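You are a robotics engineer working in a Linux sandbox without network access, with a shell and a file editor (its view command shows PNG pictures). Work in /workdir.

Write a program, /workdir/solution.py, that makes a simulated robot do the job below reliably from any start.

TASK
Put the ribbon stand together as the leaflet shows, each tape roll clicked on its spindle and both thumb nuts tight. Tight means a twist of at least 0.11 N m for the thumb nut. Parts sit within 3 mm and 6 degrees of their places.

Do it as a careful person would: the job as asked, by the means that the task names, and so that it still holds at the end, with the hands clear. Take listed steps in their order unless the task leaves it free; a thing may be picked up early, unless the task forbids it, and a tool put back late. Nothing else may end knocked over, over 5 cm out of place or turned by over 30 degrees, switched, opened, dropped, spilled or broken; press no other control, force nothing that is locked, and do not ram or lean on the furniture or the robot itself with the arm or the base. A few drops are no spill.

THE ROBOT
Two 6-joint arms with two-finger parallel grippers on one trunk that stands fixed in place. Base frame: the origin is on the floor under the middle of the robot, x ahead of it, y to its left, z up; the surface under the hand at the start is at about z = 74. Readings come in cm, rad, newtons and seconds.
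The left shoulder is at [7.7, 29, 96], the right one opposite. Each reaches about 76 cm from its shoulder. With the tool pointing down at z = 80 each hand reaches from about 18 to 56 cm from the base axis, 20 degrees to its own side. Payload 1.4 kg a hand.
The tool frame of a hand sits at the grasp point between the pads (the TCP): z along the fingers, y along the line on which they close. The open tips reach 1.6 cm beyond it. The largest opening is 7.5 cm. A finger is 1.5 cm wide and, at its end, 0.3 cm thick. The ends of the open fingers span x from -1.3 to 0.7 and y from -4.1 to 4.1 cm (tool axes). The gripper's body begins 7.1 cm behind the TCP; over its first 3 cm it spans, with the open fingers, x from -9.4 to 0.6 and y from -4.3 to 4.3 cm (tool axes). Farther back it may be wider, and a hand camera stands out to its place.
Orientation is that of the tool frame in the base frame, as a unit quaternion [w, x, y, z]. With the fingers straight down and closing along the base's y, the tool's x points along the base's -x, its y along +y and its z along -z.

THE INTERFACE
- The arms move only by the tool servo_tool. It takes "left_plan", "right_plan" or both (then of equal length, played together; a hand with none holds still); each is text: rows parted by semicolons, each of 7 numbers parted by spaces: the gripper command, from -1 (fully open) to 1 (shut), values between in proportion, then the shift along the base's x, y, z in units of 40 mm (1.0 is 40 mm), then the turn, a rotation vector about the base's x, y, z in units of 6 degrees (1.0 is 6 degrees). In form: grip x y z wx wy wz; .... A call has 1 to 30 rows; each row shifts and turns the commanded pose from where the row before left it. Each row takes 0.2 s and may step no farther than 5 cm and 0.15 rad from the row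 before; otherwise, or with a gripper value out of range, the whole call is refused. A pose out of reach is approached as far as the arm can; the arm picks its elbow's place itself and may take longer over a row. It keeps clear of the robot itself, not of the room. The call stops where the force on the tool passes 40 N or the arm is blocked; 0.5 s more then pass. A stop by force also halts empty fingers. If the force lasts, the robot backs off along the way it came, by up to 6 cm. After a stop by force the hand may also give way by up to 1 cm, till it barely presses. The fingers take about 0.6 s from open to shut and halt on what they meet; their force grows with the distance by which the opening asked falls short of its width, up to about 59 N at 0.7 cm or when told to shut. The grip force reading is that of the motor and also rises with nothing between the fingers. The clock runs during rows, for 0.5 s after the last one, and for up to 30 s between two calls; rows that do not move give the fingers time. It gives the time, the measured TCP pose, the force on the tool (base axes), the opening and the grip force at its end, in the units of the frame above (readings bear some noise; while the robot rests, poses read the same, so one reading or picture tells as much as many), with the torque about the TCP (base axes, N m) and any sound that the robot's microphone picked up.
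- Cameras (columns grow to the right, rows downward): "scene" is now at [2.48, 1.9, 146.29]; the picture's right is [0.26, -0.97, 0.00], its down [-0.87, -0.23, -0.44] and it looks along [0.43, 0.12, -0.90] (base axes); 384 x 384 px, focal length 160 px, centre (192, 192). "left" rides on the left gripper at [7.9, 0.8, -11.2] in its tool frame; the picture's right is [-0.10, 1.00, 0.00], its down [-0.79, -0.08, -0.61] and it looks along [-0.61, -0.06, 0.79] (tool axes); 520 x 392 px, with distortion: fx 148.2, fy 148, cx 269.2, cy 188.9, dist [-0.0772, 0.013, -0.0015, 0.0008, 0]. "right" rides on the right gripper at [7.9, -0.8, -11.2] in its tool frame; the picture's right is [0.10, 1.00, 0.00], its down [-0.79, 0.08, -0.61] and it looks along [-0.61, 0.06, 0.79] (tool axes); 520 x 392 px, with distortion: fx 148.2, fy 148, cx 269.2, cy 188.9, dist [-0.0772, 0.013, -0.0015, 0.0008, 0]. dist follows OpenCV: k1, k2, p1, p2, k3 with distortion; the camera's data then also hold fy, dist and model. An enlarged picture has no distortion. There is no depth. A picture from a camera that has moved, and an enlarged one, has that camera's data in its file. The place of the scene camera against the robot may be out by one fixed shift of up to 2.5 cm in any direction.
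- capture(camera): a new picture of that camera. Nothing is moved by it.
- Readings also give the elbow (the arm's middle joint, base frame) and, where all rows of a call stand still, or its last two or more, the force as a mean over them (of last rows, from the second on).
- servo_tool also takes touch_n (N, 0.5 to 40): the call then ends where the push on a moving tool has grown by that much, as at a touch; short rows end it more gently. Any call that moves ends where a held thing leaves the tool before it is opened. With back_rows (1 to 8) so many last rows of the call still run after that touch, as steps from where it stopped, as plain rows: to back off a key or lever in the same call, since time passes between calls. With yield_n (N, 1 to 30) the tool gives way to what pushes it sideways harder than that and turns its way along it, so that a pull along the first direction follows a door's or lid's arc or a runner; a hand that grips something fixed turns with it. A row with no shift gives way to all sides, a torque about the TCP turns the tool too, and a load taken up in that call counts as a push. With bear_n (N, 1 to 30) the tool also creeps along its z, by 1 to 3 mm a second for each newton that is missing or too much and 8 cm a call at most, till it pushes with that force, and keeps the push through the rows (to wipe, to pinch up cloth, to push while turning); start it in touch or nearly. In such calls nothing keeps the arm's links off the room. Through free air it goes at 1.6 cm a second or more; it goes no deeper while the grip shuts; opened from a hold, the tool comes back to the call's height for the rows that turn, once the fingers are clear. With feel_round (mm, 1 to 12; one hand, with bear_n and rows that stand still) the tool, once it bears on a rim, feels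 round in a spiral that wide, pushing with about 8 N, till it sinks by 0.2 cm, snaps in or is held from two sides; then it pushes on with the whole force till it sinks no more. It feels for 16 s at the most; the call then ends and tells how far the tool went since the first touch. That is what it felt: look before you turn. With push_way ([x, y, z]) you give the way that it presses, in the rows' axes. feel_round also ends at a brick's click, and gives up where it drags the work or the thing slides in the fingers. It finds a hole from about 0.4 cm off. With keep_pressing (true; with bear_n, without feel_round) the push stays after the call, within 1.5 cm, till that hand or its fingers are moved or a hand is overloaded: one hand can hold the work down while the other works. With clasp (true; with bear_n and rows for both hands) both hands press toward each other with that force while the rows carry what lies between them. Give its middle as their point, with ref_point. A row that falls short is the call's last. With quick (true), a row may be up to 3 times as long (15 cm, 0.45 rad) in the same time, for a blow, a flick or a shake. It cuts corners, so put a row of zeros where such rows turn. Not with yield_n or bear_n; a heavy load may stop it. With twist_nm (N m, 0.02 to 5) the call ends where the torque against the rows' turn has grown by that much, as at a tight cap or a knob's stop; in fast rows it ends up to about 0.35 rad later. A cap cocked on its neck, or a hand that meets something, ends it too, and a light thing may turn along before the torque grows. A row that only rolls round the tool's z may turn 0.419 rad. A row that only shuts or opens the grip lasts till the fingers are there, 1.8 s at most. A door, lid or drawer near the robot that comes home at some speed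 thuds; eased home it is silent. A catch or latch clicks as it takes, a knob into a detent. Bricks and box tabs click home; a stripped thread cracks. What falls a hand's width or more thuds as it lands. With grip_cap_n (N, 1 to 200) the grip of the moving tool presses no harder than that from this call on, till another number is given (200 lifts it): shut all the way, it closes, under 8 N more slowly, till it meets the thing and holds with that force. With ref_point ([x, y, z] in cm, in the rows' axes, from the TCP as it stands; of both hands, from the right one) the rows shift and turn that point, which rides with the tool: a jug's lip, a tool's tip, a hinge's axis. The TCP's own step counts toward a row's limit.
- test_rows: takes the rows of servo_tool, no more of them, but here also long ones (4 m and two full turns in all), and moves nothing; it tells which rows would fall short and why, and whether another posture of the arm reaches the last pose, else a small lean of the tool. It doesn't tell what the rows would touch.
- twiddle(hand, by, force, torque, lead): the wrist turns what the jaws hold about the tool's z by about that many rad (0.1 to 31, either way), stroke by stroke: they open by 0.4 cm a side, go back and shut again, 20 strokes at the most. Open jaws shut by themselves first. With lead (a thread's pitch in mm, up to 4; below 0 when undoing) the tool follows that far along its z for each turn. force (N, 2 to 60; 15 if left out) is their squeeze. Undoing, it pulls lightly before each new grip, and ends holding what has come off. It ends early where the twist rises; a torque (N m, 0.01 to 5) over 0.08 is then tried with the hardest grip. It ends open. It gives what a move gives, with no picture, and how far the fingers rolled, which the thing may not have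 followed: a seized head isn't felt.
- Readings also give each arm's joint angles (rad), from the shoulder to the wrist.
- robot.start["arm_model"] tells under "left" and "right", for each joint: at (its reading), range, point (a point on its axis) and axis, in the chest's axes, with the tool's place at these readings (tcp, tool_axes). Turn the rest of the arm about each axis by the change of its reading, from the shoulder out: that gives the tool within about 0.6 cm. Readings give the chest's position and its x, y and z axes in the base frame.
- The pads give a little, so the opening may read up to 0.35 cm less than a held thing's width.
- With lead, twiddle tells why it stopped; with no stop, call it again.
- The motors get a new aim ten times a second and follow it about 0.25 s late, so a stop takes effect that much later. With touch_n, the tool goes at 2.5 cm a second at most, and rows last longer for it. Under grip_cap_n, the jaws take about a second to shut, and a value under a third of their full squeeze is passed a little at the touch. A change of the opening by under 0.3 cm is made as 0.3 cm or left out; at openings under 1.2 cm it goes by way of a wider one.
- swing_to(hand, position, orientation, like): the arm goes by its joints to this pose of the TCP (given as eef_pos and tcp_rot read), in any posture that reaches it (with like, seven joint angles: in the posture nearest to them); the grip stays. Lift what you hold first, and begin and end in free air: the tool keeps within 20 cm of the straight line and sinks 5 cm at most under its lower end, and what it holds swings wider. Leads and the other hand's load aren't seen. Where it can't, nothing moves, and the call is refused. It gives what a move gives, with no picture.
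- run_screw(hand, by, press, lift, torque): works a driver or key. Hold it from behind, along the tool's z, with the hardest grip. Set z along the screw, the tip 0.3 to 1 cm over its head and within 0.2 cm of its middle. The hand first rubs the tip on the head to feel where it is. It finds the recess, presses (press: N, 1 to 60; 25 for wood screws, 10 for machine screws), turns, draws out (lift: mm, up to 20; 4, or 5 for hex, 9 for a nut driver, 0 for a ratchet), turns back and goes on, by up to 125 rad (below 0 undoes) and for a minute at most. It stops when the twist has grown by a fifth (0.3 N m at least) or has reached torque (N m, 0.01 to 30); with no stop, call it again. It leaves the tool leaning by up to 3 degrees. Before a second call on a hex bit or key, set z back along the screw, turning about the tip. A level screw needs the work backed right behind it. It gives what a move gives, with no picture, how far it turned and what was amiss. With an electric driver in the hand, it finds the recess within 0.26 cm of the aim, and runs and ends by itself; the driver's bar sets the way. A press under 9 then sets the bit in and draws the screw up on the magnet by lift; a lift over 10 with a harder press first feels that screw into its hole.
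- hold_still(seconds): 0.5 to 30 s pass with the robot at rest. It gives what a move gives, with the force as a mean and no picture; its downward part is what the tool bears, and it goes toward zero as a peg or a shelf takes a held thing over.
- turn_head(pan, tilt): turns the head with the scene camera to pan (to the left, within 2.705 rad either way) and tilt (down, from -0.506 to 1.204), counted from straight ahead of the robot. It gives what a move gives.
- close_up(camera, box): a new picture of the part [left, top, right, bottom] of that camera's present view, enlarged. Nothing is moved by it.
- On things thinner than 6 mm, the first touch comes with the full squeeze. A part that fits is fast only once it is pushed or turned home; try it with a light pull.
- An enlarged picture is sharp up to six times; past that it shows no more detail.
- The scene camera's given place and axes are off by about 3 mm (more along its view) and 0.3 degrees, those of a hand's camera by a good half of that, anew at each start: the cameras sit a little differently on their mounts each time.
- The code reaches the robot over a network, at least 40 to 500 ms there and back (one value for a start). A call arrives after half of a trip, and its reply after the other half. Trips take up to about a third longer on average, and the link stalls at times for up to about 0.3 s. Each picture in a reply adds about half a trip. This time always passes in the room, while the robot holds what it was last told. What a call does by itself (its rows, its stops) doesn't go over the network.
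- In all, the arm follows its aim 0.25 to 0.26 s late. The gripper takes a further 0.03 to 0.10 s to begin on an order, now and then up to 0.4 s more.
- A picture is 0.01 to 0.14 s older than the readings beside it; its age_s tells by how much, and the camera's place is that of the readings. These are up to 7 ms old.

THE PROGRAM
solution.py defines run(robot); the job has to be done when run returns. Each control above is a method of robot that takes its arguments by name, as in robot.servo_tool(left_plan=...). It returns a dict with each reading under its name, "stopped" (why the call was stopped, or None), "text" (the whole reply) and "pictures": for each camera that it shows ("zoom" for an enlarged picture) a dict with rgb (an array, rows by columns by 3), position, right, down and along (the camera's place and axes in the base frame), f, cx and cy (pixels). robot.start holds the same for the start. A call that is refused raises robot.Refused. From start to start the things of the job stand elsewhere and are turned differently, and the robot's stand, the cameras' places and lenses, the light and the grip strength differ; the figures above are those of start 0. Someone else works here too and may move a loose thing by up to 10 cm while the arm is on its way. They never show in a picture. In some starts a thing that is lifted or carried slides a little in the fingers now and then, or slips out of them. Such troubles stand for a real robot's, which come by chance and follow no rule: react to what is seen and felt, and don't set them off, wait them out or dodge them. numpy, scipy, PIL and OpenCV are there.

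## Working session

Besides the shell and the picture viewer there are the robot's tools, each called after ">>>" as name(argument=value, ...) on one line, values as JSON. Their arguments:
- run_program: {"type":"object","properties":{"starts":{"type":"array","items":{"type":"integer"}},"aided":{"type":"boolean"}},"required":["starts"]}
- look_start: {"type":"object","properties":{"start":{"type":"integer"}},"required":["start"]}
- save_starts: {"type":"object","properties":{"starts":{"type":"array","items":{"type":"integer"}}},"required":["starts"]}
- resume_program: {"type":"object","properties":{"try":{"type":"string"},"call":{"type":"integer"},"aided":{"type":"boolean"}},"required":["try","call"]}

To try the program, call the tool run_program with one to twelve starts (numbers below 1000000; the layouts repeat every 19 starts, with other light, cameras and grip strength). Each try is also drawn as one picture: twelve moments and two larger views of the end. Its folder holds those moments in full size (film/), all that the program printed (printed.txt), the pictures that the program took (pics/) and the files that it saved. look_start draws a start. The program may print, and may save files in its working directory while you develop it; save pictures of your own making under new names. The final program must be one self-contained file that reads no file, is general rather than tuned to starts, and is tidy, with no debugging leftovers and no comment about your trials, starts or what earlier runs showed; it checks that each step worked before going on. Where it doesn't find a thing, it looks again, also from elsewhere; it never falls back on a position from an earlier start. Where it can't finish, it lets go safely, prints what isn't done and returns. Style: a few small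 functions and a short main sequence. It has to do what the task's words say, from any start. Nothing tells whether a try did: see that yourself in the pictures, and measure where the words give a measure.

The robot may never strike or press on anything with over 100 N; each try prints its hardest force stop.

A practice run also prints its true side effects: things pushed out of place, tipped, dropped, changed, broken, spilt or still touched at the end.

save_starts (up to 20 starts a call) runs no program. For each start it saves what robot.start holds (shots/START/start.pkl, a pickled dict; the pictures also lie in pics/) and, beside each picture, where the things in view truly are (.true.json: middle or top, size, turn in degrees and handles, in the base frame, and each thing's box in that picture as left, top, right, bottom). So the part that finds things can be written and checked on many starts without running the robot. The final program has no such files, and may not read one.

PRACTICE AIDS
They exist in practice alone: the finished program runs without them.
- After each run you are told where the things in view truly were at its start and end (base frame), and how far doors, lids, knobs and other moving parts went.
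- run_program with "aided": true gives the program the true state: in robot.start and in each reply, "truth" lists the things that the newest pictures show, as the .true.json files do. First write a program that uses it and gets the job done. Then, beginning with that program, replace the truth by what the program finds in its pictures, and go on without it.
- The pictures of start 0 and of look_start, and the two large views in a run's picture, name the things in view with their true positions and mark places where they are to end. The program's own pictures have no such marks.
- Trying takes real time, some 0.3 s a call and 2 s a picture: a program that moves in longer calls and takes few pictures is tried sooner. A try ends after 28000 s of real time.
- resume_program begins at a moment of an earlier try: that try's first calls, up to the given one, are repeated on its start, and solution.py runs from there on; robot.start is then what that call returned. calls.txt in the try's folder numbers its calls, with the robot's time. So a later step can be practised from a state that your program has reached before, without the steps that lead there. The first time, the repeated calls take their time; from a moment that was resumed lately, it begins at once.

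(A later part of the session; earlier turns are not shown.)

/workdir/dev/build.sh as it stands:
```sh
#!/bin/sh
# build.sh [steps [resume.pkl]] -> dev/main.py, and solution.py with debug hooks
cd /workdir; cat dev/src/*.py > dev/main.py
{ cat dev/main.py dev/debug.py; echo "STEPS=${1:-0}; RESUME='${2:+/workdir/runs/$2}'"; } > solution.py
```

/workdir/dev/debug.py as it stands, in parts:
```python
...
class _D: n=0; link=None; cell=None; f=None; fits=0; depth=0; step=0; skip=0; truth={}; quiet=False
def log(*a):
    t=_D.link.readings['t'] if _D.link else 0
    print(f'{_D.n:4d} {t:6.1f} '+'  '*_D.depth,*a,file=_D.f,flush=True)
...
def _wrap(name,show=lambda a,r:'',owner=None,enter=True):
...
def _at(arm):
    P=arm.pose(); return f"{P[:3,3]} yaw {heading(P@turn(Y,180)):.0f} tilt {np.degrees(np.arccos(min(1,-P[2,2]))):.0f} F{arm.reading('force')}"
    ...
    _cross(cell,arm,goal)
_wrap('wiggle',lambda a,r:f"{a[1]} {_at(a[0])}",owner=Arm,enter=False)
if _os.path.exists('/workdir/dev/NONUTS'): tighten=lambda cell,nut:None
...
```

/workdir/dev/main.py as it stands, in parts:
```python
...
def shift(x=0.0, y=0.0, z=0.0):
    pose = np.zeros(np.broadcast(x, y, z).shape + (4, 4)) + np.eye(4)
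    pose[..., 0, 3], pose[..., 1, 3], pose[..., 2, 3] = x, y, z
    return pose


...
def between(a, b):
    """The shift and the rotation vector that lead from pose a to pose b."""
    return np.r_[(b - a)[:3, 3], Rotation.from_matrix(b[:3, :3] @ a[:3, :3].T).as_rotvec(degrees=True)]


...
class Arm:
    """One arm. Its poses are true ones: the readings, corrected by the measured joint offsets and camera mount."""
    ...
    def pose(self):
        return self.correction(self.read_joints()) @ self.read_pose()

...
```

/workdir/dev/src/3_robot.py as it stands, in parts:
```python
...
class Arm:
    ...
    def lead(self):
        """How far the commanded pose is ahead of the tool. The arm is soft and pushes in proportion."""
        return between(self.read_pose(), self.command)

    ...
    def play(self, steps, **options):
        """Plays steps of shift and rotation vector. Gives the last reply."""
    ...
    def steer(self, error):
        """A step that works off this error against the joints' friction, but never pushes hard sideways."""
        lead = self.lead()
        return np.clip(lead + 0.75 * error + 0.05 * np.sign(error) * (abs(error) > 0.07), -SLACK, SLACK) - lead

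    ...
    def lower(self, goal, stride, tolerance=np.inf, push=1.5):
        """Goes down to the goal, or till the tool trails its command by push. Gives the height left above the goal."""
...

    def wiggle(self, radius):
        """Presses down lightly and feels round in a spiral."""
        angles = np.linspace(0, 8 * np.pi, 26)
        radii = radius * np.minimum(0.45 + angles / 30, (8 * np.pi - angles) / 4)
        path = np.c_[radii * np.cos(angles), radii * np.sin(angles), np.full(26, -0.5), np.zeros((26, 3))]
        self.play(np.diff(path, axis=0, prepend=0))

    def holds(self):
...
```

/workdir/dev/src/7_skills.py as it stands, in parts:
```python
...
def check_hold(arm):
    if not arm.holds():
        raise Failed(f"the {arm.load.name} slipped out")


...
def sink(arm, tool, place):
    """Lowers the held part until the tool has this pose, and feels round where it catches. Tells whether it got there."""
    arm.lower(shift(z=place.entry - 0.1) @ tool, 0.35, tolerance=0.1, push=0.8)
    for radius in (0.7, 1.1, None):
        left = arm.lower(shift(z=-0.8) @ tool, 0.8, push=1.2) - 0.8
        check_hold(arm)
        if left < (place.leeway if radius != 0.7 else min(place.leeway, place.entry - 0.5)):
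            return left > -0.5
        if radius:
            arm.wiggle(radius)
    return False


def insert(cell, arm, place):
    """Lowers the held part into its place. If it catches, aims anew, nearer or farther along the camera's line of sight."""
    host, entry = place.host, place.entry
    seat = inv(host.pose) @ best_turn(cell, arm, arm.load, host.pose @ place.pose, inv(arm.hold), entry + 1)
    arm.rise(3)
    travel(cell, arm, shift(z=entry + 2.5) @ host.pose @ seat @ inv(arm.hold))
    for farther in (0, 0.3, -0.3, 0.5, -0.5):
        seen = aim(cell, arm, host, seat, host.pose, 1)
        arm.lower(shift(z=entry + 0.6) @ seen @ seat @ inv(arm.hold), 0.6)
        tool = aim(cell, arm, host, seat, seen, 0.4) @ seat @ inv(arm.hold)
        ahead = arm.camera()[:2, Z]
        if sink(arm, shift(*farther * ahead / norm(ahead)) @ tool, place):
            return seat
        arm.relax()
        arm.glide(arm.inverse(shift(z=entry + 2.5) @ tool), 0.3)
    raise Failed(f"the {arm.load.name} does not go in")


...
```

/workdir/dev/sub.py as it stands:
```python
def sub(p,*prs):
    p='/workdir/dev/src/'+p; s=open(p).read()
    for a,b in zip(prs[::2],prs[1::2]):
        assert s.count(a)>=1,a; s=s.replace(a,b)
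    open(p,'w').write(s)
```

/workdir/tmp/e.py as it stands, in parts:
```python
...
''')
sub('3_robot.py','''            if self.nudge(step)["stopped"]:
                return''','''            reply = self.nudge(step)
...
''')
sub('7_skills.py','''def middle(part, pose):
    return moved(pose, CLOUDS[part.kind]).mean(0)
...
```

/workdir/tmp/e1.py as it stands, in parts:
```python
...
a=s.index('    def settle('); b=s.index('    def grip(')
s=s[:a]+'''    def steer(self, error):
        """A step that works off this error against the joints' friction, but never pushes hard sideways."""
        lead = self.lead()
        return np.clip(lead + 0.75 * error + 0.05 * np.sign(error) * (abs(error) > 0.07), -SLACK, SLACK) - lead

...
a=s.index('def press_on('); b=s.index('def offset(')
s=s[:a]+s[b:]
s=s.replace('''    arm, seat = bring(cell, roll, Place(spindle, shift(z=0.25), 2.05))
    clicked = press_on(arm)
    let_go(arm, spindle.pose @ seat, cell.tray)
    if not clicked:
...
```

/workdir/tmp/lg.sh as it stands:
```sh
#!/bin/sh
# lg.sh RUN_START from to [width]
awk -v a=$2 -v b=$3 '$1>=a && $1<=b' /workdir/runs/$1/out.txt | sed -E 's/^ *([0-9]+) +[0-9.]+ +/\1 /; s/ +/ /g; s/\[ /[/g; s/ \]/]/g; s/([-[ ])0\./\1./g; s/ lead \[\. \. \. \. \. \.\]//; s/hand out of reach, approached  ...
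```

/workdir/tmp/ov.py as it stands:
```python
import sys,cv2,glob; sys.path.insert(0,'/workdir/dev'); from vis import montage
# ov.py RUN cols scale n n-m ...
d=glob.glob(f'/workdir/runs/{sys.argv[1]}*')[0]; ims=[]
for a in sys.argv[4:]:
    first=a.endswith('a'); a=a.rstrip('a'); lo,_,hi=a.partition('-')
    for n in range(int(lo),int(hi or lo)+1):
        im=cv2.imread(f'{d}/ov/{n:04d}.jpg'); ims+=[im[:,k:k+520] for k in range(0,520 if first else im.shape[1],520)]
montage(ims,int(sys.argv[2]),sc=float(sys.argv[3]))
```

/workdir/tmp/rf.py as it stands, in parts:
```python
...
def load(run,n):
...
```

>>> run_program(starts=[524,523,515,519], aided=true)

```text
start 524: the program ran to its end; ended at 560 s after 511 calls; force stops 0; side effects: none; picture: runs/048_start524/film.png
truly, at the start (base frame, cm): ribbon stand base middle [44.3, 5.0, 78.3], turned -91.0 degrees; stand cheek middle [46.5, -13.9, 77.7], turned -93.0 degrees; stand cheek middle [46.3, -18.0, 77.7], turned -93.0 degrees; stand cheek middle [46.1, -22.2, 77.7], turned -93.0 degrees; tear bar middle [37.7, -18.6, 76.5], turned -93.0 degrees; tape spindle middle [33.1, -14.4, 77.0], turned -93.0 degrees; tape spindle middle [32.7, -21.9, 77.0], turned -93.0 degrees; pink ribbon spool middle [63.4, 35.7, 75.1], turned 66.0 degrees; gold ribbon spool middle [46.9, 25.7, 75.1], turned -165.0 degrees; purple ribbon spool middle [29.3, 16.0, 75.1], turned 158.0 degrees; teal ribbon spool middle [58.0, 3.3, 75.1], turned -55.0 degrees; spacer ring middle [27.1, -14.1, 77.0], turned -93.0 degrees; spacer ring middle [26.7, -21.6, 77.0], turned -93.0 degrees; red tape roll middle [34.6, 25.3, 74.9], turned 0.0 degrees; green tape roll middle [27.8, 0.7, 74.9], turned 172.0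 degrees; thumb nut middle [26.1, 25.6, 74.9], turned -100.0 degrees
truly, at the end (base frame, cm): ribbon stand base middle [40.1, 7.6, 78.3], turned -91.0 degrees; stand cheek middle [39.9, 18.9, 78.1], turned -91.0 degrees; stand cheek middle [39.9, 15.2, 78.1], turned -91.0 degrees; stand cheek middle [39.8, 11.6, 78.1], turned -92.0 degrees; tear bar middle [35.2, 15.4, 80.0], turned -91.0 degrees; tape spindle middle [42.1, 16.9, 80.2], turned 179.0 degrees; tape spindle middle [32.7, -21.9, 77.0], turned -93.0 degrees; pink ribbon spool middle [63.4, 35.7, 75.1], turned 66.0 degrees; gold ribbon spool middle [46.9, 25.7, 75.1], turned -165.0 degrees; purple ribbon spool middle [29.3, 16.0, 75.1], turned 158.0 degrees; teal ribbon spool middle [58.0, 3.3, 75.1], turned -55.0 degrees; spacer ring middle [27.1, -14.1, 77.0], turned -93.0 degrees; spacer ring middle [26.7, -21.6, 77.0], turned -93.0 degrees; red tape roll middle [42.1, 16.9, 80.2], turned -2.0 degrees; green tape roll middle [27.8, 0.7, 74.9], turned 172.0 degrees; thumb nut middle [26.1, 25.6, 74.9], turned -100.0 degrees

start 523: the program ran to its end; ended at 546 s after 476 calls; force stops 0; side effects: none; picture: runs/048_start523/film.png
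truly, at the start (base frame, cm): ribbon stand base middle [50.5, 1.0, 78.3], turned -90.0 degrees; stand cheek middle [56.5, -17.9, 77.7], turned -92.0 degrees; stand cheek middle [56.4, -22.1, 77.7], turned -92.0 degrees; stand cheek middle [56.3, -26.3, 77.7], turned -92.0 degrees; tear bar middle [47.8, -22.9, 76.5], turned -92.0 degrees; tape spindle middle [43.1, -18.7, 77.0], turned -92.0 degrees; tape spindle middle [42.9, -26.2, 77.0], turned -92.0 degrees; pink ribbon spool middle [57.9, 20.5, 75.1], turned -101.0 degrees; gold ribbon spool middle [38.3, 19.1, 75.1], turned -168.0 degrees; purple ribbon spool middle [42.3, 29.4, 75.1], turned -162.0 degrees; teal ribbon spool middle [53.7, 29.9, 75.1], turned 73.0 degrees; spacer ring middle [37.1, -18.6, 77.0], turned -92.0 degrees; spacer ring middle [36.9, -26.1, 77.0], turned -92.0 degrees; red tape roll middle [31.6, 0.4, 74.9], turned -1.0 degrees; green tape roll middle [32.6, -9.4, 74.9], turned -85.0 degrees; thumb nut middle [61.0, 10.8, 74.9], turned -114.0 degrees
truly, at the end (base frame, cm): ribbon stand base middle [32.0, -0.1, 78.3], turned -99.0 degrees; stand cheek middle [33.5, 11.0, 78.1], turned -99.0 degrees; stand cheek middle [32.9, 7.4, 78.1], turned -100.0 degrees; stand cheek middle [32.3, 3.9, 78.1], turned -100.0 degrees; tear bar middle [28.3, 8.2, 80.0], turned -100.0 degrees; tape spindle middle [35.3, 8.7, 80.2], turned 171.0 degrees; tape spindle middle [42.9, -26.3, 77.0], turned -92.0 degrees; pink ribbon spool middle [57.9, 20.5, 75.1], turned -101.0 degrees; gold ribbon spool middle [38.3, 19.1, 75.1], turned -168.0 degrees; purple ribbon spool middle [42.3, 29.4, 75.1], turned -162.0 degrees; teal ribbon spool middle [53.7, 29.9, 75.1], turned 73.0 degrees; spacer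 ring middle [37.1, -18.6, 77.0], turned -92.0 degrees; spacer ring middle [36.9, -26.1, 77.0], turned -92.0 degrees; red tape roll middle [35.3, 8.7, 80.2], turned -9.0 degrees; green tape roll middle [32.0, 25.8, 74.9], turned 3.0 degrees; thumb nut middle [61.0, 10.8, 74.9], turned -114.0 degrees

start 515: the program ran to its end; ended at 471 s after 438 calls; force stops 0; side effects: none; picture: runs/048_start515/film.png
truly, at the start (base frame, cm): ribbon stand base middle [53.6, 4.8, 78.3], turned -47.0 degrees; stand cheek middle [53.2, -15.3, 77.7], turned -93.0 degrees; stand cheek middle [53.0, -19.5, 77.7], turned -93.0 degrees; stand cheek middle [52.7, -23.7, 77.7], turned -93.0 degrees; tear bar middle [44.3, -20.1, 76.5], turned -93.0 degrees; tape spindle middle [39.7, -15.8, 77.0], turned -93.0 degrees; tape spindle middle [39.3, -23.3, 77.0], turned -93.0 degrees; pink ribbon spool middle [38.0, 27.9, 75.1], turned 139.0 degrees; gold ribbon spool middle [45.2, 37.7, 75.1], turned -94.0 degrees; purple ribbon spool middle [71.3, 36.5, 75.1], turned 111.0 degrees; teal ribbon spool middle [58.2, 30.5, 75.1], turned -55.0 degrees; spacer ring middle [33.7, -15.5, 77.0], turned -93.0 degrees; spacer ring middle [33.3, -23.0, 77.0], turned -93.0 degrees; red tape roll middle [33.5, 3.1, 74.9], turned -86.0 degrees; green tape roll middle [35.0, -5.7, 74.9], turned 90.0 degrees; thumb nut middle [34.7, 11.7, 74.9], turned -72.0 degrees
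truly, at the end (base frame, cm): ribbon stand base middle [38.8, 15.9, 78.3], turned -22.0 degrees; stand cheek middle [28.2, 19.7, 78.1], turned -22.0 degrees; stand cheek middle [31.6, 18.3, 78.1], turned -22.0 degrees; stand cheek middle [34.9, 17.1, 78.1], turned -22.0 degrees; tear bar middle [29.8, 14.1, 80.0], turned 158.0 degrees; tape spindle middle [30.8, 21.0, 80.2], turned -112.0 degrees; tape spindle middle [39.3, -23.2, 77.0], turned -93.0 degrees; pink ribbon spool middle [38.0, 27.9, 75.1], turned 139.0 degrees; gold ribbon spool middle [45.2, 37.7, 75.1], turned -94.0 degrees; purple ribbon spool middle [71.3, 36.5, 75.1], turned 111.0 degrees; teal ribbon spool middle [58.2, 30.5, 75.1], turned -55.0 degrees; spacer ring middle [33.7, -15.4, 77.0], turned -93.0 degrees; spacer ring middle [33.3, -22.9, 77.0], turned -93.0 degrees; red tape roll middle [30.8, 21.0, 80.2], turned -112.0 degrees; green tape roll middle [35.0, -5.7, 74.9], turned 90.0 degrees; thumb nut middle [32.9, 32.2, 74.9], turned 17.0 degrees

start 519: the program ran to its end; ended at 411 s after 383 calls; force stops 0; side effects: none; picture: runs/048_start519/film.png
truly, at the start (base frame, cm): ribbon stand base middle [40.5, 1.0, 78.3], turned -90.0 degrees; stand cheek middle [47.3, -17.5, 77.7], turned -91.0 degrees; stand cheek middle [47.3, -21.7, 77.7], turned -91.0 degrees; stand cheek middle [47.2, -25.9, 77.7], turned -91.0 degrees; tear bar middle [38.7, -22.6, 76.5], turned -91.0 degrees; tape spindle middle [33.9, -18.5, 77.0], turned -91.0 degrees; tape spindle middle [33.8, -26.0, 77.0], turned -91.0 degrees; pink ribbon spool middle [44.6, 23.5, 75.1], turned 146.0 degrees; gold ribbon spool middle [55.8, 7.8, 75.1], turned 173.0 degrees; purple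 ribbon spool middle [34.7, 31.4, 75.1], turned 113.0 degrees; teal ribbon spool middle [60.9, 29.7, 75.1], turned -2.0 degrees; spacer ring middle [27.9, -18.4, 77.0], turned -91.0 degrees; spacer ring middle [27.8, -25.9, 77.0], turned -91.0 degrees; red tape roll middle [22.4, 26.8, 74.9], turned -89.0 degrees; green tape roll middle [23.8, 2.8, 74.9], turned -83.0 degrees; thumb nut middle [36.5, 19.2, 74.9], turned 82.0 degrees
truly, at the end (base frame, cm): ribbon stand base middle [40.5, 1.0, 78.3], turned -90.0 degrees; stand cheek middle [40.1, 12.2, 78.1], turned -90.0 degrees; stand cheek middle [40.1, 8.6, 78.1], turned -90.0 degrees; stand cheek middle [40.1, 5.0, 78.1], turned -90.0 degrees; tear bar middle [35.5, 8.7, 80.0], turned -90.0 degrees; tape spindle middle [42.4, 10.4, 80.2], turned 180.0 degrees; tape spindle middle [33.8, -26.0, 77.0], turned -91.0 degrees; pink ribbon spool middle [44.6, 23.5, 75.1], turned 146.0 degrees; gold ribbon spool middle [55.8, 7.8, 75.1], turned 173.0 degrees; purple ribbon spool middle [34.7, 31.4, 75.1], turned 113.0 degrees; teal ribbon spool middle [60.9, 29.7, 75.1], turned -2.0 degrees; spacer ring middle [27.9, -18.4, 77.0], turned -91.0 degrees; spacer ring middle [27.8, -25.9, 77.0], turned -91.0 degrees; red tape roll middle [42.4, 10.4, 80.2], turned 0.0 degrees; green tape roll middle [23.8, 2.8, 74.9], turned -83.0 degrees; thumb nut middle [36.5, 19.2, 74.9], turned 82.0 degrees
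```

```bash
cd /workdir; sh tmp/ev.sh 048 | cut -c1-600; sh tmp/lg.sh 048_start524 80 150 140 | grep -v "cross"
```

```text
## 048_start515
[42 site_base] 84 STOP:the arm was blocked one RECOG nut 1 q [1.9 1.8 1.8 1.8] #16 [25.3 27.7 74.7] tilt 14 [323 red] snap END 469.3
## 048_start519
[238 red] snap END 409.0
## 048_start523
[331 red] w snap END 543.2
## 048_start524
[190 cheek 3] w w w w w w w w w [377 red] snap END 557.8
82 take_stock [9] base[40.6 6.4] tray[38.1 -20.] red roll[35.8 24.3] green roll[27.9 .1] pink spool[65.5 33.6] gold spool[48.5 24.4] purple 
82 ===== 4 install cheek 1 real 83
82 route [0] cheek 1 left spot None [.89 1. .24] None
82 pick left cheek 1 
88 fit#13 tray .75 d [-.4 -.14 .21 -.23 .43 -.11] 
96 lower [8] left -.15 err [.14 .04 .15 -. -.08 .11] F[1. -.4 .5] lead [-.1 .2 -.2 .2 .4 -.3]
97 fit#14 cheek 1 .79 d [-.24 .04 .05 -.17 .02 -.06] | true [46.5, -13.9, 77.7] y-93 t0 err [-1.19 -1.61 .23]
101 lower [4] left -.11 err [.09 -.08 .11 -.33 -.26 .12] F[-1. 1.6 .3] lead [-. .1 -.1 -.1 -.1 -.1]
103 pick [21] [45.88 -15.64 79.19] yaw -5 tilt 45 F[.9 -.2 .1] w .94
103 insert left 
112 fit#15 base .84 d [.17 .05 -.19 .32 .33 .44] | true [40.1, 7.6, 78.3] y-91 t0 err [.65 -1.19 -.19]
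113 fit#16 base .65 d [-.54 -.73 -1.14 -1.38 .46 -.05] | true [40.1, 7.6, 78.3] y-91 t0 err [.15 -1.82 -1.33]
113 fit#17 cheek 1 .82 d [.21 .17 -.08 -.09 .41 .15] | true [40.1, 19.1, 82.1] y-91 t1 err [1.06 -1.22 -.04]
117 lower [4] left -.05 err [.03 -.02 .05 -.02 -.22 -.07] F[-1.9 .3 .8] lead [-. -.1 .1 -. -.3 .2]
118 fit#18 base .86 d [-.1 -.03 -.05 -.06 -.05 .02] | true [40.1, 7.6, 78.3] y-91 t0 err [.55 -1.21 -.24]
119 fit#19 base .75 d [-.43 -.67 -1.09 -1.24 .54 -.03] | true [40.1, 7.6, 78.3] y-91 t0 err [.16 -1.79 -1.33]
119 fit#20 cheek 1 .77 d [-.06 -.02 -.05 .18 -.46 .01] | true [39.9, 18.8, 79.8] y-91 t0 err [1. -1.2 -.08]
124 lower [5] left .08 err [.07 .01 -.08 .13 -.17 .13] F[-1. .6 -1.2] lead [.2 -.1 .1 .4 -.1 .4]
129 lower [5] left .74 err [-.07 -.03 -.79 -.47 1.53 -.27] F[-4.1 -.4 4.2] lead [-.1 -.1 -.3 -.7 .9 -.1]
133 fit#21 base .85 d [-. -.07 -.21 .29 .25 -.21] | true [40.1, 7.6, 78.3] y-91 t0 err [.54 -1.28 -.21]
134 fit#22 base .80 d [-.53 -.67 -.99 -.99 .77 .31] | true [40.1, 7.6, 78.3] y-91 t0 err [.08 -1.88 -1.21]
134 fit#23 cheek 1 .74 d [.16 .05 .02 .01 -1.48 .05] | true [40.0, 18.8, 78.1] y-91 t0 err [1.05 -1.23 -.11]
134 offset [3] cheek 1 [.12 0]
134 ===== 5 install cheek 2 real 134
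134 route [0] cheek 2 right spot None [.89 .55 .26] None
134 pick right cheek 2 
139 fit#24 tray .75 d [.65 -.03 -.25 .51 -.38 .31] 
143 lower [4] left -.08 err [-.04 .04 .08 -.1 .18 -.09] F[-.2 1.1 1.9] lead [-.1 -.1 -. .2 .2 .4]
144 fit#25 cheek 2 .81 d [.02 -.21 .19 -.52 .45 -.14] | true [46.3, -18.0, 77.7] y-93 t0 err [-.54 -1.97 .05]
147 lower [3] left .09 err [-.11 -.01 -.09 -.02 .24 .09] F[-.8 -.1 .4] lead [.1 -.1 . -.1 -.2 .4]
148 pick [14] [46.52 -19.97 79.12] yaw -5 tilt 38 F[-1.3 -.7 .8] w .94
148 insert right 
```

```bash
cd /workdir; sh tmp/lg.sh 048_start524 203 285 175 | grep -v "cross" | sed 's/| true \[/|[/' | head -44; python3 tmp/ov.py 048_start524 4 0.66 17 20 23 39 42 45
```

```text
203 lower [3] left .01 err [-.1 -. -.01 -.09 .09 .08] F[.4 1.4 2.2] lead [-.1 .2 -.1 .3 .6 .2]
204 pick [14] [46.19 -24.25 79.23] yaw -5 tilt 30 F[-.3 -.1 -.1] w .94
204 insert right 
211 fit#37 base .76 d [-.04 .05 .21 .88 .61 -.05] |[40.1, 7.6, 78.3] y-91 t0 err [.3 -1.22 .21]
212 fit#38 base .78 d [.09 .75 -.57 .44 -.09 -.4] |[40.1, 7.6, 78.3] y-91 t0 err [.38 -.51 -.36]
212 fit#39 cheek 3 .80 d [-.03 -.09 .01 .05 .32 -.42] |[39.9, 11.7, 81.7] y-91 t1 err [.41 -1.25 .39]
215 lower [3] left .03 err [.04 -.05 -.03 .09 -.02 .02] F[2.1 3.4 .9] lead [. -. .1 .4 .5 -.]
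216 fit#40 base .77 d [.08 -.1 .02 .07 .12 .22] |[40.1, 7.6, 78.3] y-91 t0 err [.39 -1.32 .23]
217 fit#41 base .80 d [.02 .82 -.59 .34 -.11 -.63] |[40.1, 7.6, 78.3] y-91 t0 err [.4 -.53 -.37]
217 fit#42 cheek 3 .82 d [-.04 -.03 -.04 -.21 -.07 .09] |[39.7, 11.8, 79.9] y-91 t0 err [.44 -1.38 .31]
222 lower [5] left .10 err [-.1 -.06 -.1 -.19 .29 .03] F[.9 .6 .6] lead [.1 -.1 .3 -.1 .2 -.4]
225 lower [3] left 1.92 err [-.14 -.08 -1.98 -.35 .4 -.24] F[-.6 -.4 .] lead [-.1 -.3 -.4 -.7 .8 -.6]
226 wiggle [1] .7 [41.67 10.68 81.11] yaw -4 tilt 31 F[-.7 -1.9 3.]
228 lower [2] left 1.90 err [-.24 -.52 -2.07 -.96 1.38 -.04] F[1.6 2.5 3.1] lead [-.3 -.4 -.4 -.6 1.1 -.2]
229 wiggle [1] 1.1 [41.49 11.07 81.18] yaw -5 tilt 32 F[2.2 1.9 1.1]
231 lower [2] left 1.94 err [-.18 -.78 -2.1 -1.78 2.04 -.] F[1.8 .4 2.1] lead [-.2 -.4 -.4 -.9 1. -.2]
235 fit#43 base .71 d [.04 -.04 .22 .76 .52 -.47] |[40.1, 7.6, 78.3] y-91 t0 err [.41 -1.35 .22]
236 fit#44 base .83 d [-.03 .85 -.6 .55 .04 -.17] |[40.1, 7.6, 78.3] y-91 t0 err [.39 -.54 -.38]
236 fit#45 cheek 3 .67 d [-.07 .13 .03 -.05 .23 .52] |[39.3, 11.4, 80.9] y-90 t1 err [.34 -1.39 .22]
236 fit#46 cheek 3 .65 d [-.07 .12 .65 -.08 -.02 .45] |[39.3, 11.4, 80.9] y-90 t1 err [.35 -1.4 .24]
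236 fit#47 cheek 3 .73 d [.16 .12 1.4 -.15 -2.03 .37] |[39.3, 11.4, 80.9] y-90 t1 err [.5 -1.4 .36]
236 fit#48 cheek 3 .42 d [-.85 .17 .9 .65 13.22 .56] |[39.3, 11.4, 80.9] y-90 t1 err [.04 -1.37 -.57]
236 fit#49 cheek 3 .47 d [-.1 .15 1.58 -.49 7.01 .64] |[39.3, 11.4, 80.9] y-90 t1 err [.56 -1.36 -.54]
239 lower [3] left -.44 err [.17 .06 .44 .13 -.14 -.05] F[-4.3 -7.2 .] lead [.1 -.2 -.4 -.2 .1 -.4]
240 fit#50 base .78 d [-.02 -.04 .04 .12 .25 .4] |[40.1, 7.6, 78.3] y-91 t0 err [.41 -1.39 .26]
241 fit#51 base .79 d [-.03 .89 -.63 .44 -.08 -.55] |[40.1, 7.6, 78.3] y-91 t0 err [.38 -.54 -.37]
241 fit#52 cheek 3 .79 d [.19 -.18 .09 .06 -.45 -.38] |[39.9, 11.4, 79.5] y-91 t0 err [.46 -1.37 .36]
246 lower [5] left .15 err [-.02 .04 -.23 .2 -.18 .16] F[-2.1 -3.3 -.8] lead [-.2 -. -.4 -.1 .1 .3]
249 lower [3] left 1.99 err [-.16 -.06 -2.12 -.39 .42 -.21] F[-.9 -1.7 -1.] lead [-.3 -.2 -.4 -.4 .6 -.2]
250 wiggle [1] .7 [41.71 10.34 81.1] yaw -4 tilt 30 F[-.9 -2.5 -.3]
252 lower [2] left 1.98 err [-.18 .1 -2.28 -.19 -.19 -.15] F[3. 4.8 -.5] lead [-.2 -.1 -.6 -.3 .2 .1]
253 wiggle [1] 1.1 [41.37 10.16 80.99] yaw -3 tilt 29 F[-2.9 -2.6 .8]
255 lower [2] left 1.87 err [.1 .14 -1.99 .22 -.44 -.41] F[-1.6 -2.2 .3] lead [.2 .1 -.4 .1 -.5 -.5]
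258 fit#53 base .77 d [-.02 .06 .28 .93 .53 -.2] |[40.1, 7.6, 78.3] y-91 t0 err [.38 -1.34 .28]
259 fit#54 base .78 d [-.02 .86 -.63 .44 .08 -.35] |[40.1, 7.6, 78.3] y-91 t0 err [.36 -.51 -.36]
259 fit#55 cheek 3 .79 d [-.09 .04 -.1 -.01 .24 .01] |[40.0, 11.6, 80.8] y-90 t0 err [.44 -1.34 .39]
264 lower [5] left -.51 err [.1 .14 .33 .17 -.05 -.09] F[-1. -1.9 -1.8] lead [-.2 . -.5 -.3 .6 .6]
265 fit#56 base .79 d [-.02 .01 -.01 .02 .21 .38] |[40.1, 7.6, 78.3] y-91 t0 err [.38 -1.32 .27]
266 fit#57 base .79 d [-.01 .84 -.62 .38 -.11 -.73] |[40.1, 7.6, 78.3] y-91 t0 err [.36 -.51 -.35]
266 fit#58 cheek 3 .80 d [-.03 .03 . .1 .04 .13] |[39.8, 11.5, 79.6] y-91 t0 err [.38 -1.34 .37]
270 lower [4] left .18 err [. .11 -.26 .14 .01 -.06] F[-.2 -.9 -1.1] lead [-.2 .1 -.4 -.2 .6 .7]
273 lower [3] left 1.92 err [. .03 -2.02 .27 -.11 -.13] F[-.6 -1.8 -.6] lead [-.1 . -.4 -. .3 .4]
274 wiggle [1] .7 [40.94 10.5 81.27] yaw -4 tilt 30 F[-2.3 -.9 -1.1]
276 lower [2] left 1.93 err [.07 .21 -2.01 .25 -.13 -.03] F[.4 2.1 -1.1] lead [-.1 -. -.4 -.1 .3 .4]
```

View /workdir/tmp/a.png

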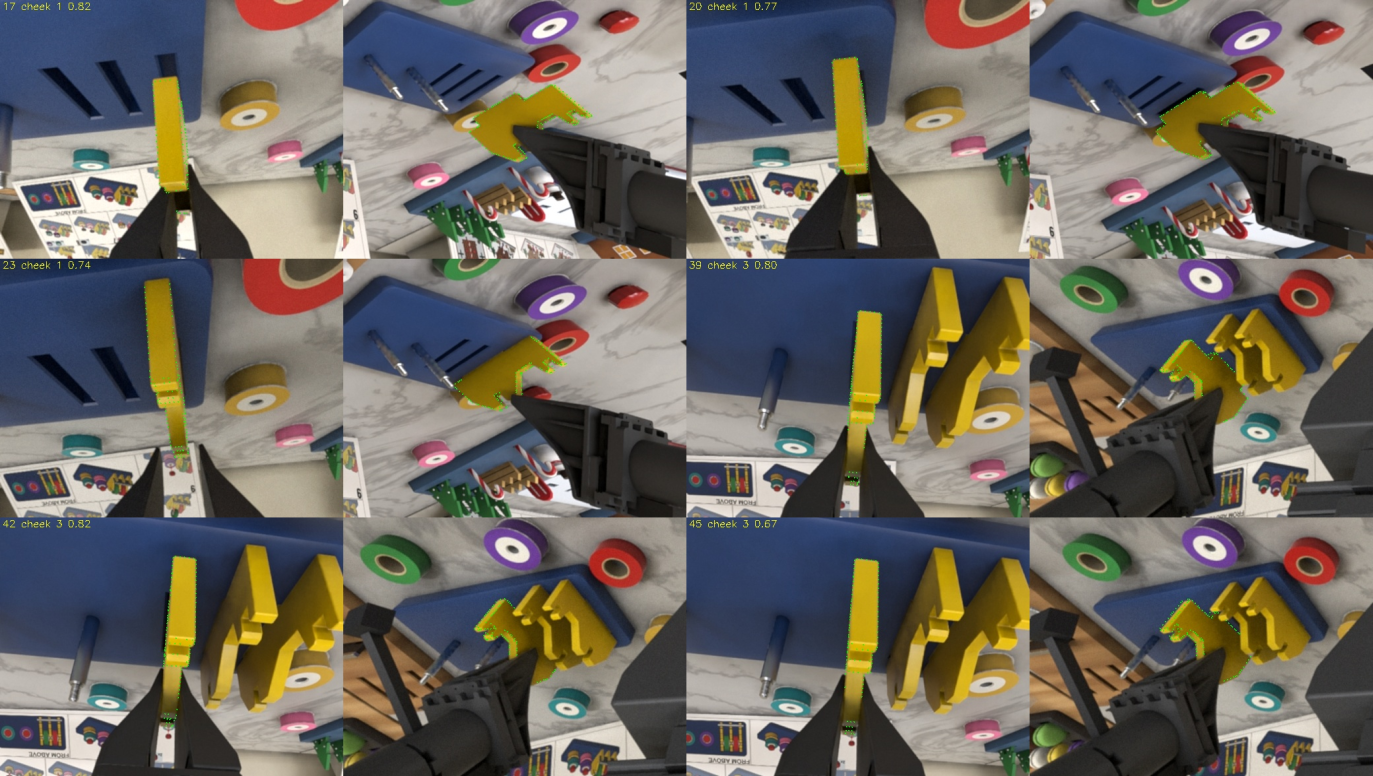

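```bash
cd /workdir; cat >> dev/debug.py <<'P'
_aim=aim
def aim(cell,arm,host,seat,host_pose,slack):
    seen=_aim(cell,arm,host,seat,host_pose,slack); _D.last=(cell,arm,host,seat,seen)
    log('AIM',arm.load.name,'off',between(seen@seat,arm.pose()@arm.hold)); return seen
if _os.path.exists('/workdir/dev/PROBE'):
    _wig=Arm.wiggle
    def _w(self,r):
        cell,arm,host,seat,seen=_D.last; h=arm.hold
        log('BELIEF',between(seen@seat,arm.pose()@arm.hold)); aim(cell,arm,host,seat,seen,0.4); arm.hold=h; _D.last=(cell,arm,host,seat,seen)
        _wig(self,r)
    Arm.wiggle=_w
P
touch dev/PROBE; ls runs/048_start524/st; sh dev/build.sh 7 048_start524/st/190.pkl
```

```text
0.pkl
134.pkl
190.pkl
334.pkl
34.pkl
377.pkl
42.pkl
82.pkl
end.pkl
start.pkl
```

>>> resume_program(try="048_start524", call=190, aided=true)

```text
start 524: the program ran to its end; ended at 351 s after 150 calls; force stops 0; side effects: none; picture: runs/049_start524/film.png
truly, at the start (base frame, cm): ribbon stand base middle [44.3, 5.0, 78.3], turned -91.0 degrees; stand cheek middle [46.5, -13.9, 77.7], turned -93.0 degrees; stand cheek middle [46.3, -18.0, 77.7], turned -93.0 degrees; stand cheek middle [46.1, -22.2, 77.7], turned -93.0 degrees; tear bar middle [37.7, -18.6, 76.5], turned -93.0 degrees; tape spindle middle [33.1, -14.4, 77.0], turned -93.0 degrees; tape spindle middle [32.7, -21.9, 77.0], turned -93.0 degrees; pink ribbon spool middle [63.4, 35.7, 75.1], turned 66.0 degrees; gold ribbon spool middle [46.9, 25.7, 75.1], turned -165.0 degrees; purple ribbon spool middle [29.3, 16.0, 75.1], turned 158.0 degrees; teal ribbon spool middle [58.0, 3.3, 75.1], turned -55.0 degrees; spacer ring middle [27.1, -14.1, 77.0], turned -93.0 degrees; spacer ring middle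 [26.7, -21.6, 77.0], turned -93.0 degrees; red tape roll middle [34.6, 25.3, 74.9], turned 0.0 degrees; green tape roll middle [27.8, 0.7, 74.9], turned 172.0 degrees; thumb nut middle [26.1, 25.6, 74.9], turned -100.0 degrees
truly, at the end (base frame, cm): ribbon stand base middle [40.1, 7.6, 78.3], turned -91.0 degrees; stand cheek middle [40.0, 18.8, 78.1], turned -91.0 degrees; stand cheek middle [39.9, 15.2, 78.1], turned -91.0 degrees; stand cheek middle [39.8, 11.6, 78.1], turned -91.0 degrees; tear bar middle [35.3, 15.3, 80.0], turned -92.0 degrees; tape spindle middle [33.1, -14.5, 77.0], turned -93.0 degrees; tape spindle middle [32.7, -21.9, 77.0], turned -93.0 degrees; pink ribbon spool middle [63.4, 35.7, 75.1], turned 66.0 degrees; gold ribbon spool middle [46.9, 25.7, 75.1], turned -165.0 degrees; purple ribbon spool middle [29.3, 16.0, 75.1], turned 158.0 degrees; teal ribbon spool middle [58.0, 3.3, 75.1], turned -55.0 degrees; spacer ring middle [27.1, -14.1, 77.0], turned -93.0 degrees; spacer ring middle [26.7, -21.6, 77.0], turned -93.0 degrees; red tape roll middle [34.6, 25.3, 74.9], turned 0.0 degrees; green tape roll middle [27.8, 0.7, 74.9], turned 172.0 degrees; thumb nut middle [26.1, 25.6, 74.9], turned -100.0 degrees
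```

```bash
cd /workdir; sh tmp/lg.sh 049_start524 190 400 150 | grep "AIM\|BELIEF\|wiggle\|lower\|=====\|offset" | sed 's/ F\[.*lead/ L/' | head -70
```

```text
190 ===== 6 install cheek 3 real 0
199 lower [3] left .05 err [-.03 -.03 -.05 .06 .04 .01] L [-.1 . -.2 -.1 .6 -.1]
202 lower [2] left -.07 err [.1 -.03 .07 .28 -.17 .02] L [.1 .1 -. .1 .3 .1]
211 AIM cheek 3 off [-.22 -.24 3.44 -1.97 .05 -.27]
214 lower [3] left -.41 err [.09 .06 .41 -.08 -.6 -.09] L [.2 -. .6 .5 -.4 -.1]
216 AIM cheek 3 off [-.22 .04 1.35 -.11 .48 -.05]
218 lower [2] left .04 err [-.04 -.02 -.04 -.12 .23 .12] L [.2 -.1 .5 .4 -.2 .]
221 lower [3] left 1.95 err [-.13 -.25 -1.97 -.74 .72 -.14] L [-. -.3 -.3 -.6 .8 -.]
221 BELIEF [.17 .29 1.17 .74 -.72 .14]
223 AIM cheek 3 off [.16 .35 1.29 .97 -1.01 .23]
224 wiggle [1] .7 [41.65 10.74 81.06] yaw -5 tilt 31 F[-1.6 -2.9 2.1]
226 lower [2] left 1.97 err [-.44 -.53 -2.01 -1.37 1.47 .06] L [-.3 -.4 -.3 -.6 .8 .4]
226 BELIEF [.52 .61 1.22 1.37 -1.47 -.06]
228 AIM cheek 3 off [.66 .5 1.3 1.56 -1.59 -.18]
229 wiggle [1] 1.1 [41.52 10.89 81.07] yaw -5 tilt 32 F[-1.3 -2.8 1.4]
231 lower [2] left 1.96 err [-.42 -.63 -2.1 -1.77 1.96 -.15] L [-.3 -.4 -.4 -.9 1.1 .2]
236 AIM cheek 3 off [-.46 -.45 2.75 -1.14 .69 .56]
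239 lower [3] left -.08 err [.05 -.04 .08 -.12 -.39 .2] L [-. -.2 -.8 -.7 -.2 .]
241 AIM cheek 3 off [-.04 .04 1.74 .12 .22 -.4]
247 lower [6] left .11 err [.05 .1 -.18 .34 -.16 .04] L [-.1 -.1 -.4 -.4 .3 .4]
250 lower [3] left 2.01 err [-.18 -.24 -2.08 -.51 .22 -.27] L [-.2 -.3 -.4 -.7 .5 .1]
250 BELIEF [.5 .27 1.28 .51 -.22 .27]
252 AIM cheek 3 off [.5 .24 1.24 .71 -.3 .21]
253 wiggle [1] .7 [41.53 10.33 81.02] yaw -4 tilt 30 F[-3.5 -5.6 .3]
255 lower [2] left 2.02 err [-.16 .04 -2.23 -.22 -.27 -.08] L [-.3 -.1 -.5 -.4 .2 .1]
255 BELIEF [.45 -.03 1.42 .22 .27 .08]
257 AIM cheek 3 off [.39 -.03 1.33 .31 .34 .15]
258 wiggle [1] 1.1 [41.27 10.17 81.07] yaw -4 tilt 29 F[-1.8 -1.9 -1.1]
260 lower [2] left 1.95 err [-.18 -.14 -2.13 -.51 -.24 .08] L [-.1 -.2 -.5 -.5 . .1]
265 AIM cheek 3 off [.01 -.37 3.26 .08 .67 .26]
270 lower [5] left -.09 err [.13 .06 .07 .19 .07 .14] L [. -.1 -.3 -.3 -.1 .2]
272 AIM cheek 3 off [-.13 -.08 1.76 -.21 -.32 -.4]
281 lower [9] left .09 err [-.09 -.14 -.11 -.29 .11 .05] L [-.2 -.2 -.3 -.3 .2 .1]
285 lower [4] left .81 err [-.17 .03 -.98 -.03 .45 -.01] L [-.4 -.2 -.5 -.7 .8 .4]
291 offset [3] cheek 3 [.09 0]
291 ===== 7 install bar 1 real 124
300 lower [3] left .06 err [-.13 -.01 -.06 .07 -.11 -.09] L [-.1 .1 . -.3 .1 -.7]
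303 lower [2] left -.02 err [.01 -.01 .02 .08 .13 .36] L [-.1 .3 .1 -.1 .2 .1]
313 AIM bar 1 off [-.08 .14 4.55 -.91 -.82 .76]
316 lower [3] left .08 err [.01 .13 -.08 .62 -.23 .06] L [.2 . .6 .9 -.3 -.]
318 AIM bar 1 off [-.14 -.13 2.61 -.56 .62 -.01]
321 lower [3] left .01 err [.1 -.07 -.01 -.16 -. -.04] L [.2 -.1 .6 .6 -.3 -.1]
326 lower [5] left .75 err [.05 -.07 -.8 .03 .14 .07] L [.1 -.2 -.4 . -.3 .2]
331 offset [3] bar 1 [.13 0]
```

```bash
cd /workdir/tmp; cat rf.py; grep -B1 "offset" ../runs/04[89]*/out.txt | grep "fit#" | sed -E 's/ +/ /g; s/.*runs.//; s/.out.txt-//' | cut -c1-120
```

```text
"""helpers to reload saved fits"""
import sys,pickle,glob; sys.path.insert(0,'/workdir/dev')
import main as M
from main import *
np.set_printoptions(precision=2,suppress=True,linewidth=200)
def mk(t):
    p=Part(t[0],t[1],''); p.pose=t[2]
    for r in t[3]: mk(r).ride_on(p)
    return p
def load(run,n):
    d=pickle.load(open(glob.glob(f'/workdir/runs/{run}*')[0]+f'/ov/{n:04d}.pkl','rb'))
    d['views']=[View(dict(rgb=cv2.imdecode(b,1),f=f,cx=c[0],cy=c[1]),P) for b,P,f,c in d['views']]
    d['part']=mk(d['part']); d['others']=[(Prism(o,l,h,f),q) for o,l,h,f,q in d['others']]
    F=d.get('fingers')
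    if F is None:
        tool=min((a for a,l in d['arms']),key=lambda a:norm(a[:3,3]-d['views'][0].pose[:3,3])); held=[l for a,l in d['arms'] if l]
        w=HANDLING[d['part'].kind].width-.1 if held else None
        F=[tool@shift(y=s*(w/2+.55)) for s in(-1,1)] if held else []
    for v in d['views']: v.blinds=v.blinds[:1]+[(FINGER,q) for q in F]
    return d
def draw(v,part,m,others=(),k=2,crop=None):
    im=cv2.resize(np.uint8(np.clip(v.rgb[...,::-1]*1.4,0,255)),None,fx=k,fy=k,interpolation=cv2.INTER_CUBIC)
    e=v.visible(part.edges(),m,part.solids(m)+list(others)); px=v.pixels(e[:,0],m)*k
    for u,w in px-.5: cv2.circle(im,(int(u*4),int(w*4)),3,(0,255,0),-1,cv2.LINE_8,2)
    if crop:
        c=np.clip(px.mean(0).astype(int),crop,np.array(im.shape[1::-1])-crop); im=im[c[1]-crop:c[1]+crop,c[0]-crop:c[0]+crop]
    return im
048_start515 184 232.3 fit#38 cheek 1 0.83 d [-0.01 0.03 0.06 -0.5 -0.03 0.15] | true [28.2, 19.7, 78.1] y-22 t0 err [-0
048_start515 229 275.7 fit#54 cheek 2 0.74 d [-0.02 -0.03 0.05 -0.28 -0.37 0.05] | true [31.5, 18.3, 78.1] y-22 t0 err [
048_start515 269 310.4 fit#70 cheek 3 0.80 d [ 0.03 -0.07 0.05 -0.54 -0.26 -0.04] | true [34.9, 17.0, 78.1] y-22 t0 err 
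048_start515 323 366.2 fit#82 bar 1 0.84 d [ 0.08 0.09 0.15 0.63 -0.89 0.03] | true [29.9, 14.1, 80.0] y158 t0 err [-0.5
048_start515 429 469.3 fit#109 red roll 0.92 d [ 0.01 -0.08 0.05 0.13 -0.34 0.12] | true [30.8, 21.0, 80.2] y-112 t90 er
048_start519 97 117.9 fit#21 cheek 1 0.78 d [ 0.02 0.06 0.07 -0.01 0.34 0.11] | true [40.1, 12.2, 78.1] y-90 t0 err [ 0.
048_start519 140 156.7 fit#32 cheek 2 0.82 d [ 0.01 -0.01 0.02 -0.14 -0.11 0.25] | true [40.1, 8.6, 78.1] y-90 t0 err [ 
048_start519 198 211.3 fit#43 cheek 3 0.81 d [-0.03 -0.03 0.01 -0.55 0.36 -0.13] | true [40.1, 5.0, 78.1] y-90 t0 err [ 
048_start519 238 246.4 fit#54 bar 1 0.88 d [ 0.12 0.04 0.07 0.24 -0.94 0.09] | true [35.5, 8.7, 80.0] y-90 t0 err [ 0.2 
048_start519 374 409.0 fit#80 red roll 0.91 d [ 0.03 0.03 0.01 0.29 -0.74 -0.17] | true [42.4, 10.4, 80.2] y0 t90 err [ 
048_start523 216 266.9 fit#32 cheek 1 0.82 d [-0. 0.04 0.09 0.11 0.35 0.1 ] | true [33.5, 11.0, 78.1] y-99 t0 err [ 0.35
048_start523 253 301.2 fit#43 cheek 2 0.80 d [ 0.02 -0. 0.03 -0.04 0.16 0.19] | true [32.9, 7.4, 78.1] y-99 t0 err [ 0.3
048_start523 291 336.2 fit#54 cheek 3 0.79 d [-0.01 -0.03 0.04 -0.13 0.21 0.07] | true [32.3, 3.9, 78.1] y-99 t0 err [ 0
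048_start523 331 374.0 fit#67 bar 1 0.69 d [ 0.1 0.01 0.08 0.48 -0.71 -0.09] | true [28.3, 8.2, 80.0] y-99 t0 err [ 0.49
048_start523 467 543.2 fit#91 red roll 0.91 d [ 0.02 -0.02 0. 0.04 -0.85 0.2 ] | true [35.3, 8.7, 80.2] y-9 t90 err [ 0.
048_start524 134 152.1 fit#23 cheek 1 0.74 d [ 0.16 0.05 0.02 0.01 -1.48 0.05] | true [40.0, 18.8, 78.1] y-91 t0 err [ 1
048_start524 190 212.3 fit#34 cheek 2 0.85 d [-0. -0.02 0.07 -0.4 0.36 0.21] | true [39.9, 15.2, 78.1] y-91 t0 err [ 0.6
048_start524 334 371.6 fit#73 cheek 3 0.81 d [-0.07 -0.02 0.07 -0.56 0.31 -0.2 ] | true [39.8, 11.6, 78.1] y-91 t0 err [
048_start524 377 409.7 fit#84 bar 1 0.82 d [ 0.09 0.02 0.1 0.11 -1.34 -0.11] | true [35.2, 15.4, 80.0] y-91 t0 err [ 0.6
048_start524 502 557.8 fit#110 red roll 0.88 d [-0.05 -0.04 0.03 -0.81 0.57 -0.03] | true [42.1, 16.9, 80.2] y-2 t90 err
049_start524 291 312.2 fit#40 cheek 3 0.82 d [-0.05 -0.02 0.08 -0.61 0.21 -0.42] | true [39.8, 11.6, 78.1] y-91 t0 err [
049_start524 331 348.8 fit#51 bar 1 0.88 d [ 0.11 -0.04 0.09 0.11 -0.44 -0.36] | true [35.3, 15.3, 80.0] y-92 t0 err [ 0
```

```bash
cd /workdir; python3 - <<'P'
import sys; sys.path.insert(0,'dev')
from sub import sub
sub('3_robot.py','''    def wiggle(self, radius):
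        """Presses down lightly and feels round in a spiral."""
        angles = np.linspace(0, 8 * np.pi, 26)
        radii = radius * np.minimum(0.45 + angles / 30, (8 * np.pi - angles) / 4)
        path = np.c_[radii * np.cos(angles), radii * np.sin(angles), np.full(26, -0.5), np.zeros((26, 3))]
        self.play(np.diff(path, axis=0, prepend=0))
''','''    def wiggle(self, goal, lead, radius):
        """Presses down with this lead and feels round the goal in a spiral. Gives how far the tool sank."""
        start, centre, angles = self.pose(), self.steer(between(self.pose(), goal)), np.linspace(0, 4 * np.pi, 14)
        centre[Z] = lead - self.lead()[Z]
        radii = radius * np.minimum(1, (4 * np.pi - angles) / 7)
        path = centre + np.c_[radii * np.cos(angles), radii * np.sin(angles), np.zeros((14, 4))]
        self.play(np.diff(path, axis=0, prepend=0))
        return (start - self.pose())[Z, 3]
''')
sub('7_skills.py','''    arm.lower(shift(z=place.entry - 0.1) @ tool, 0.35, tolerance=0.1, push=0.8)
    for radius in (0.7, 1.1, None):
        left = arm.lower(shift(z=-0.8) @ tool, 0.8, push=1.2) - 0.8
        check_hold(arm)
        if left < (place.leeway if radius != 0.7 else min(place.leeway, place.entry - 0.5)):
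            return left > -0.5
        if radius:
            arm.wiggle(radius)
    return False
''','''    free, leeway = arm.lead()[Z], min(place.leeway, place.entry - 0.5)
    arm.lower(shift(z=place.entry - 0.1) @ tool, 0.35, tolerance=0.1, push=0.8)
    for radii in ((0.45, 0.45, 0.6), (0.6, 0.8, 1.0), ()):
        left = arm.lower(shift(z=-0.8) @ tool, 0.8, push=1.2) - 0.8
        check_hold(arm)
        if left < leeway:
            return left > -0.5
        leeway = place.leeway
        for radius in radii:
            if arm.wiggle(tool, free - 0.6, radius) > 0.25:
                break
    return False
''','(0, 0.3, -0.3, 0.5, -0.5)','(0, -0.15, 0.15, -0.35, 0.35)')
s=open('dev/debug.py').read()
s=s.replace('''_wrap('wiggle',lambda a,r:f"{a[1]} {_at(a[0])}"''','''_wrap('wiggle',lambda a,r:f"{a[3]} sank {r:.2f} err {between(a[0].pose(),a[1])} lead {a[0].lead().round(1)}"''')
s=s[:s.index("if _os.path.exists('/workdir/dev/PROBE')")]
open('dev/debug.py','w').write(s)
P
rm dev/PROBE; touch dev/NONUTS; sh dev/build.sh
```

```text
(no output)
```

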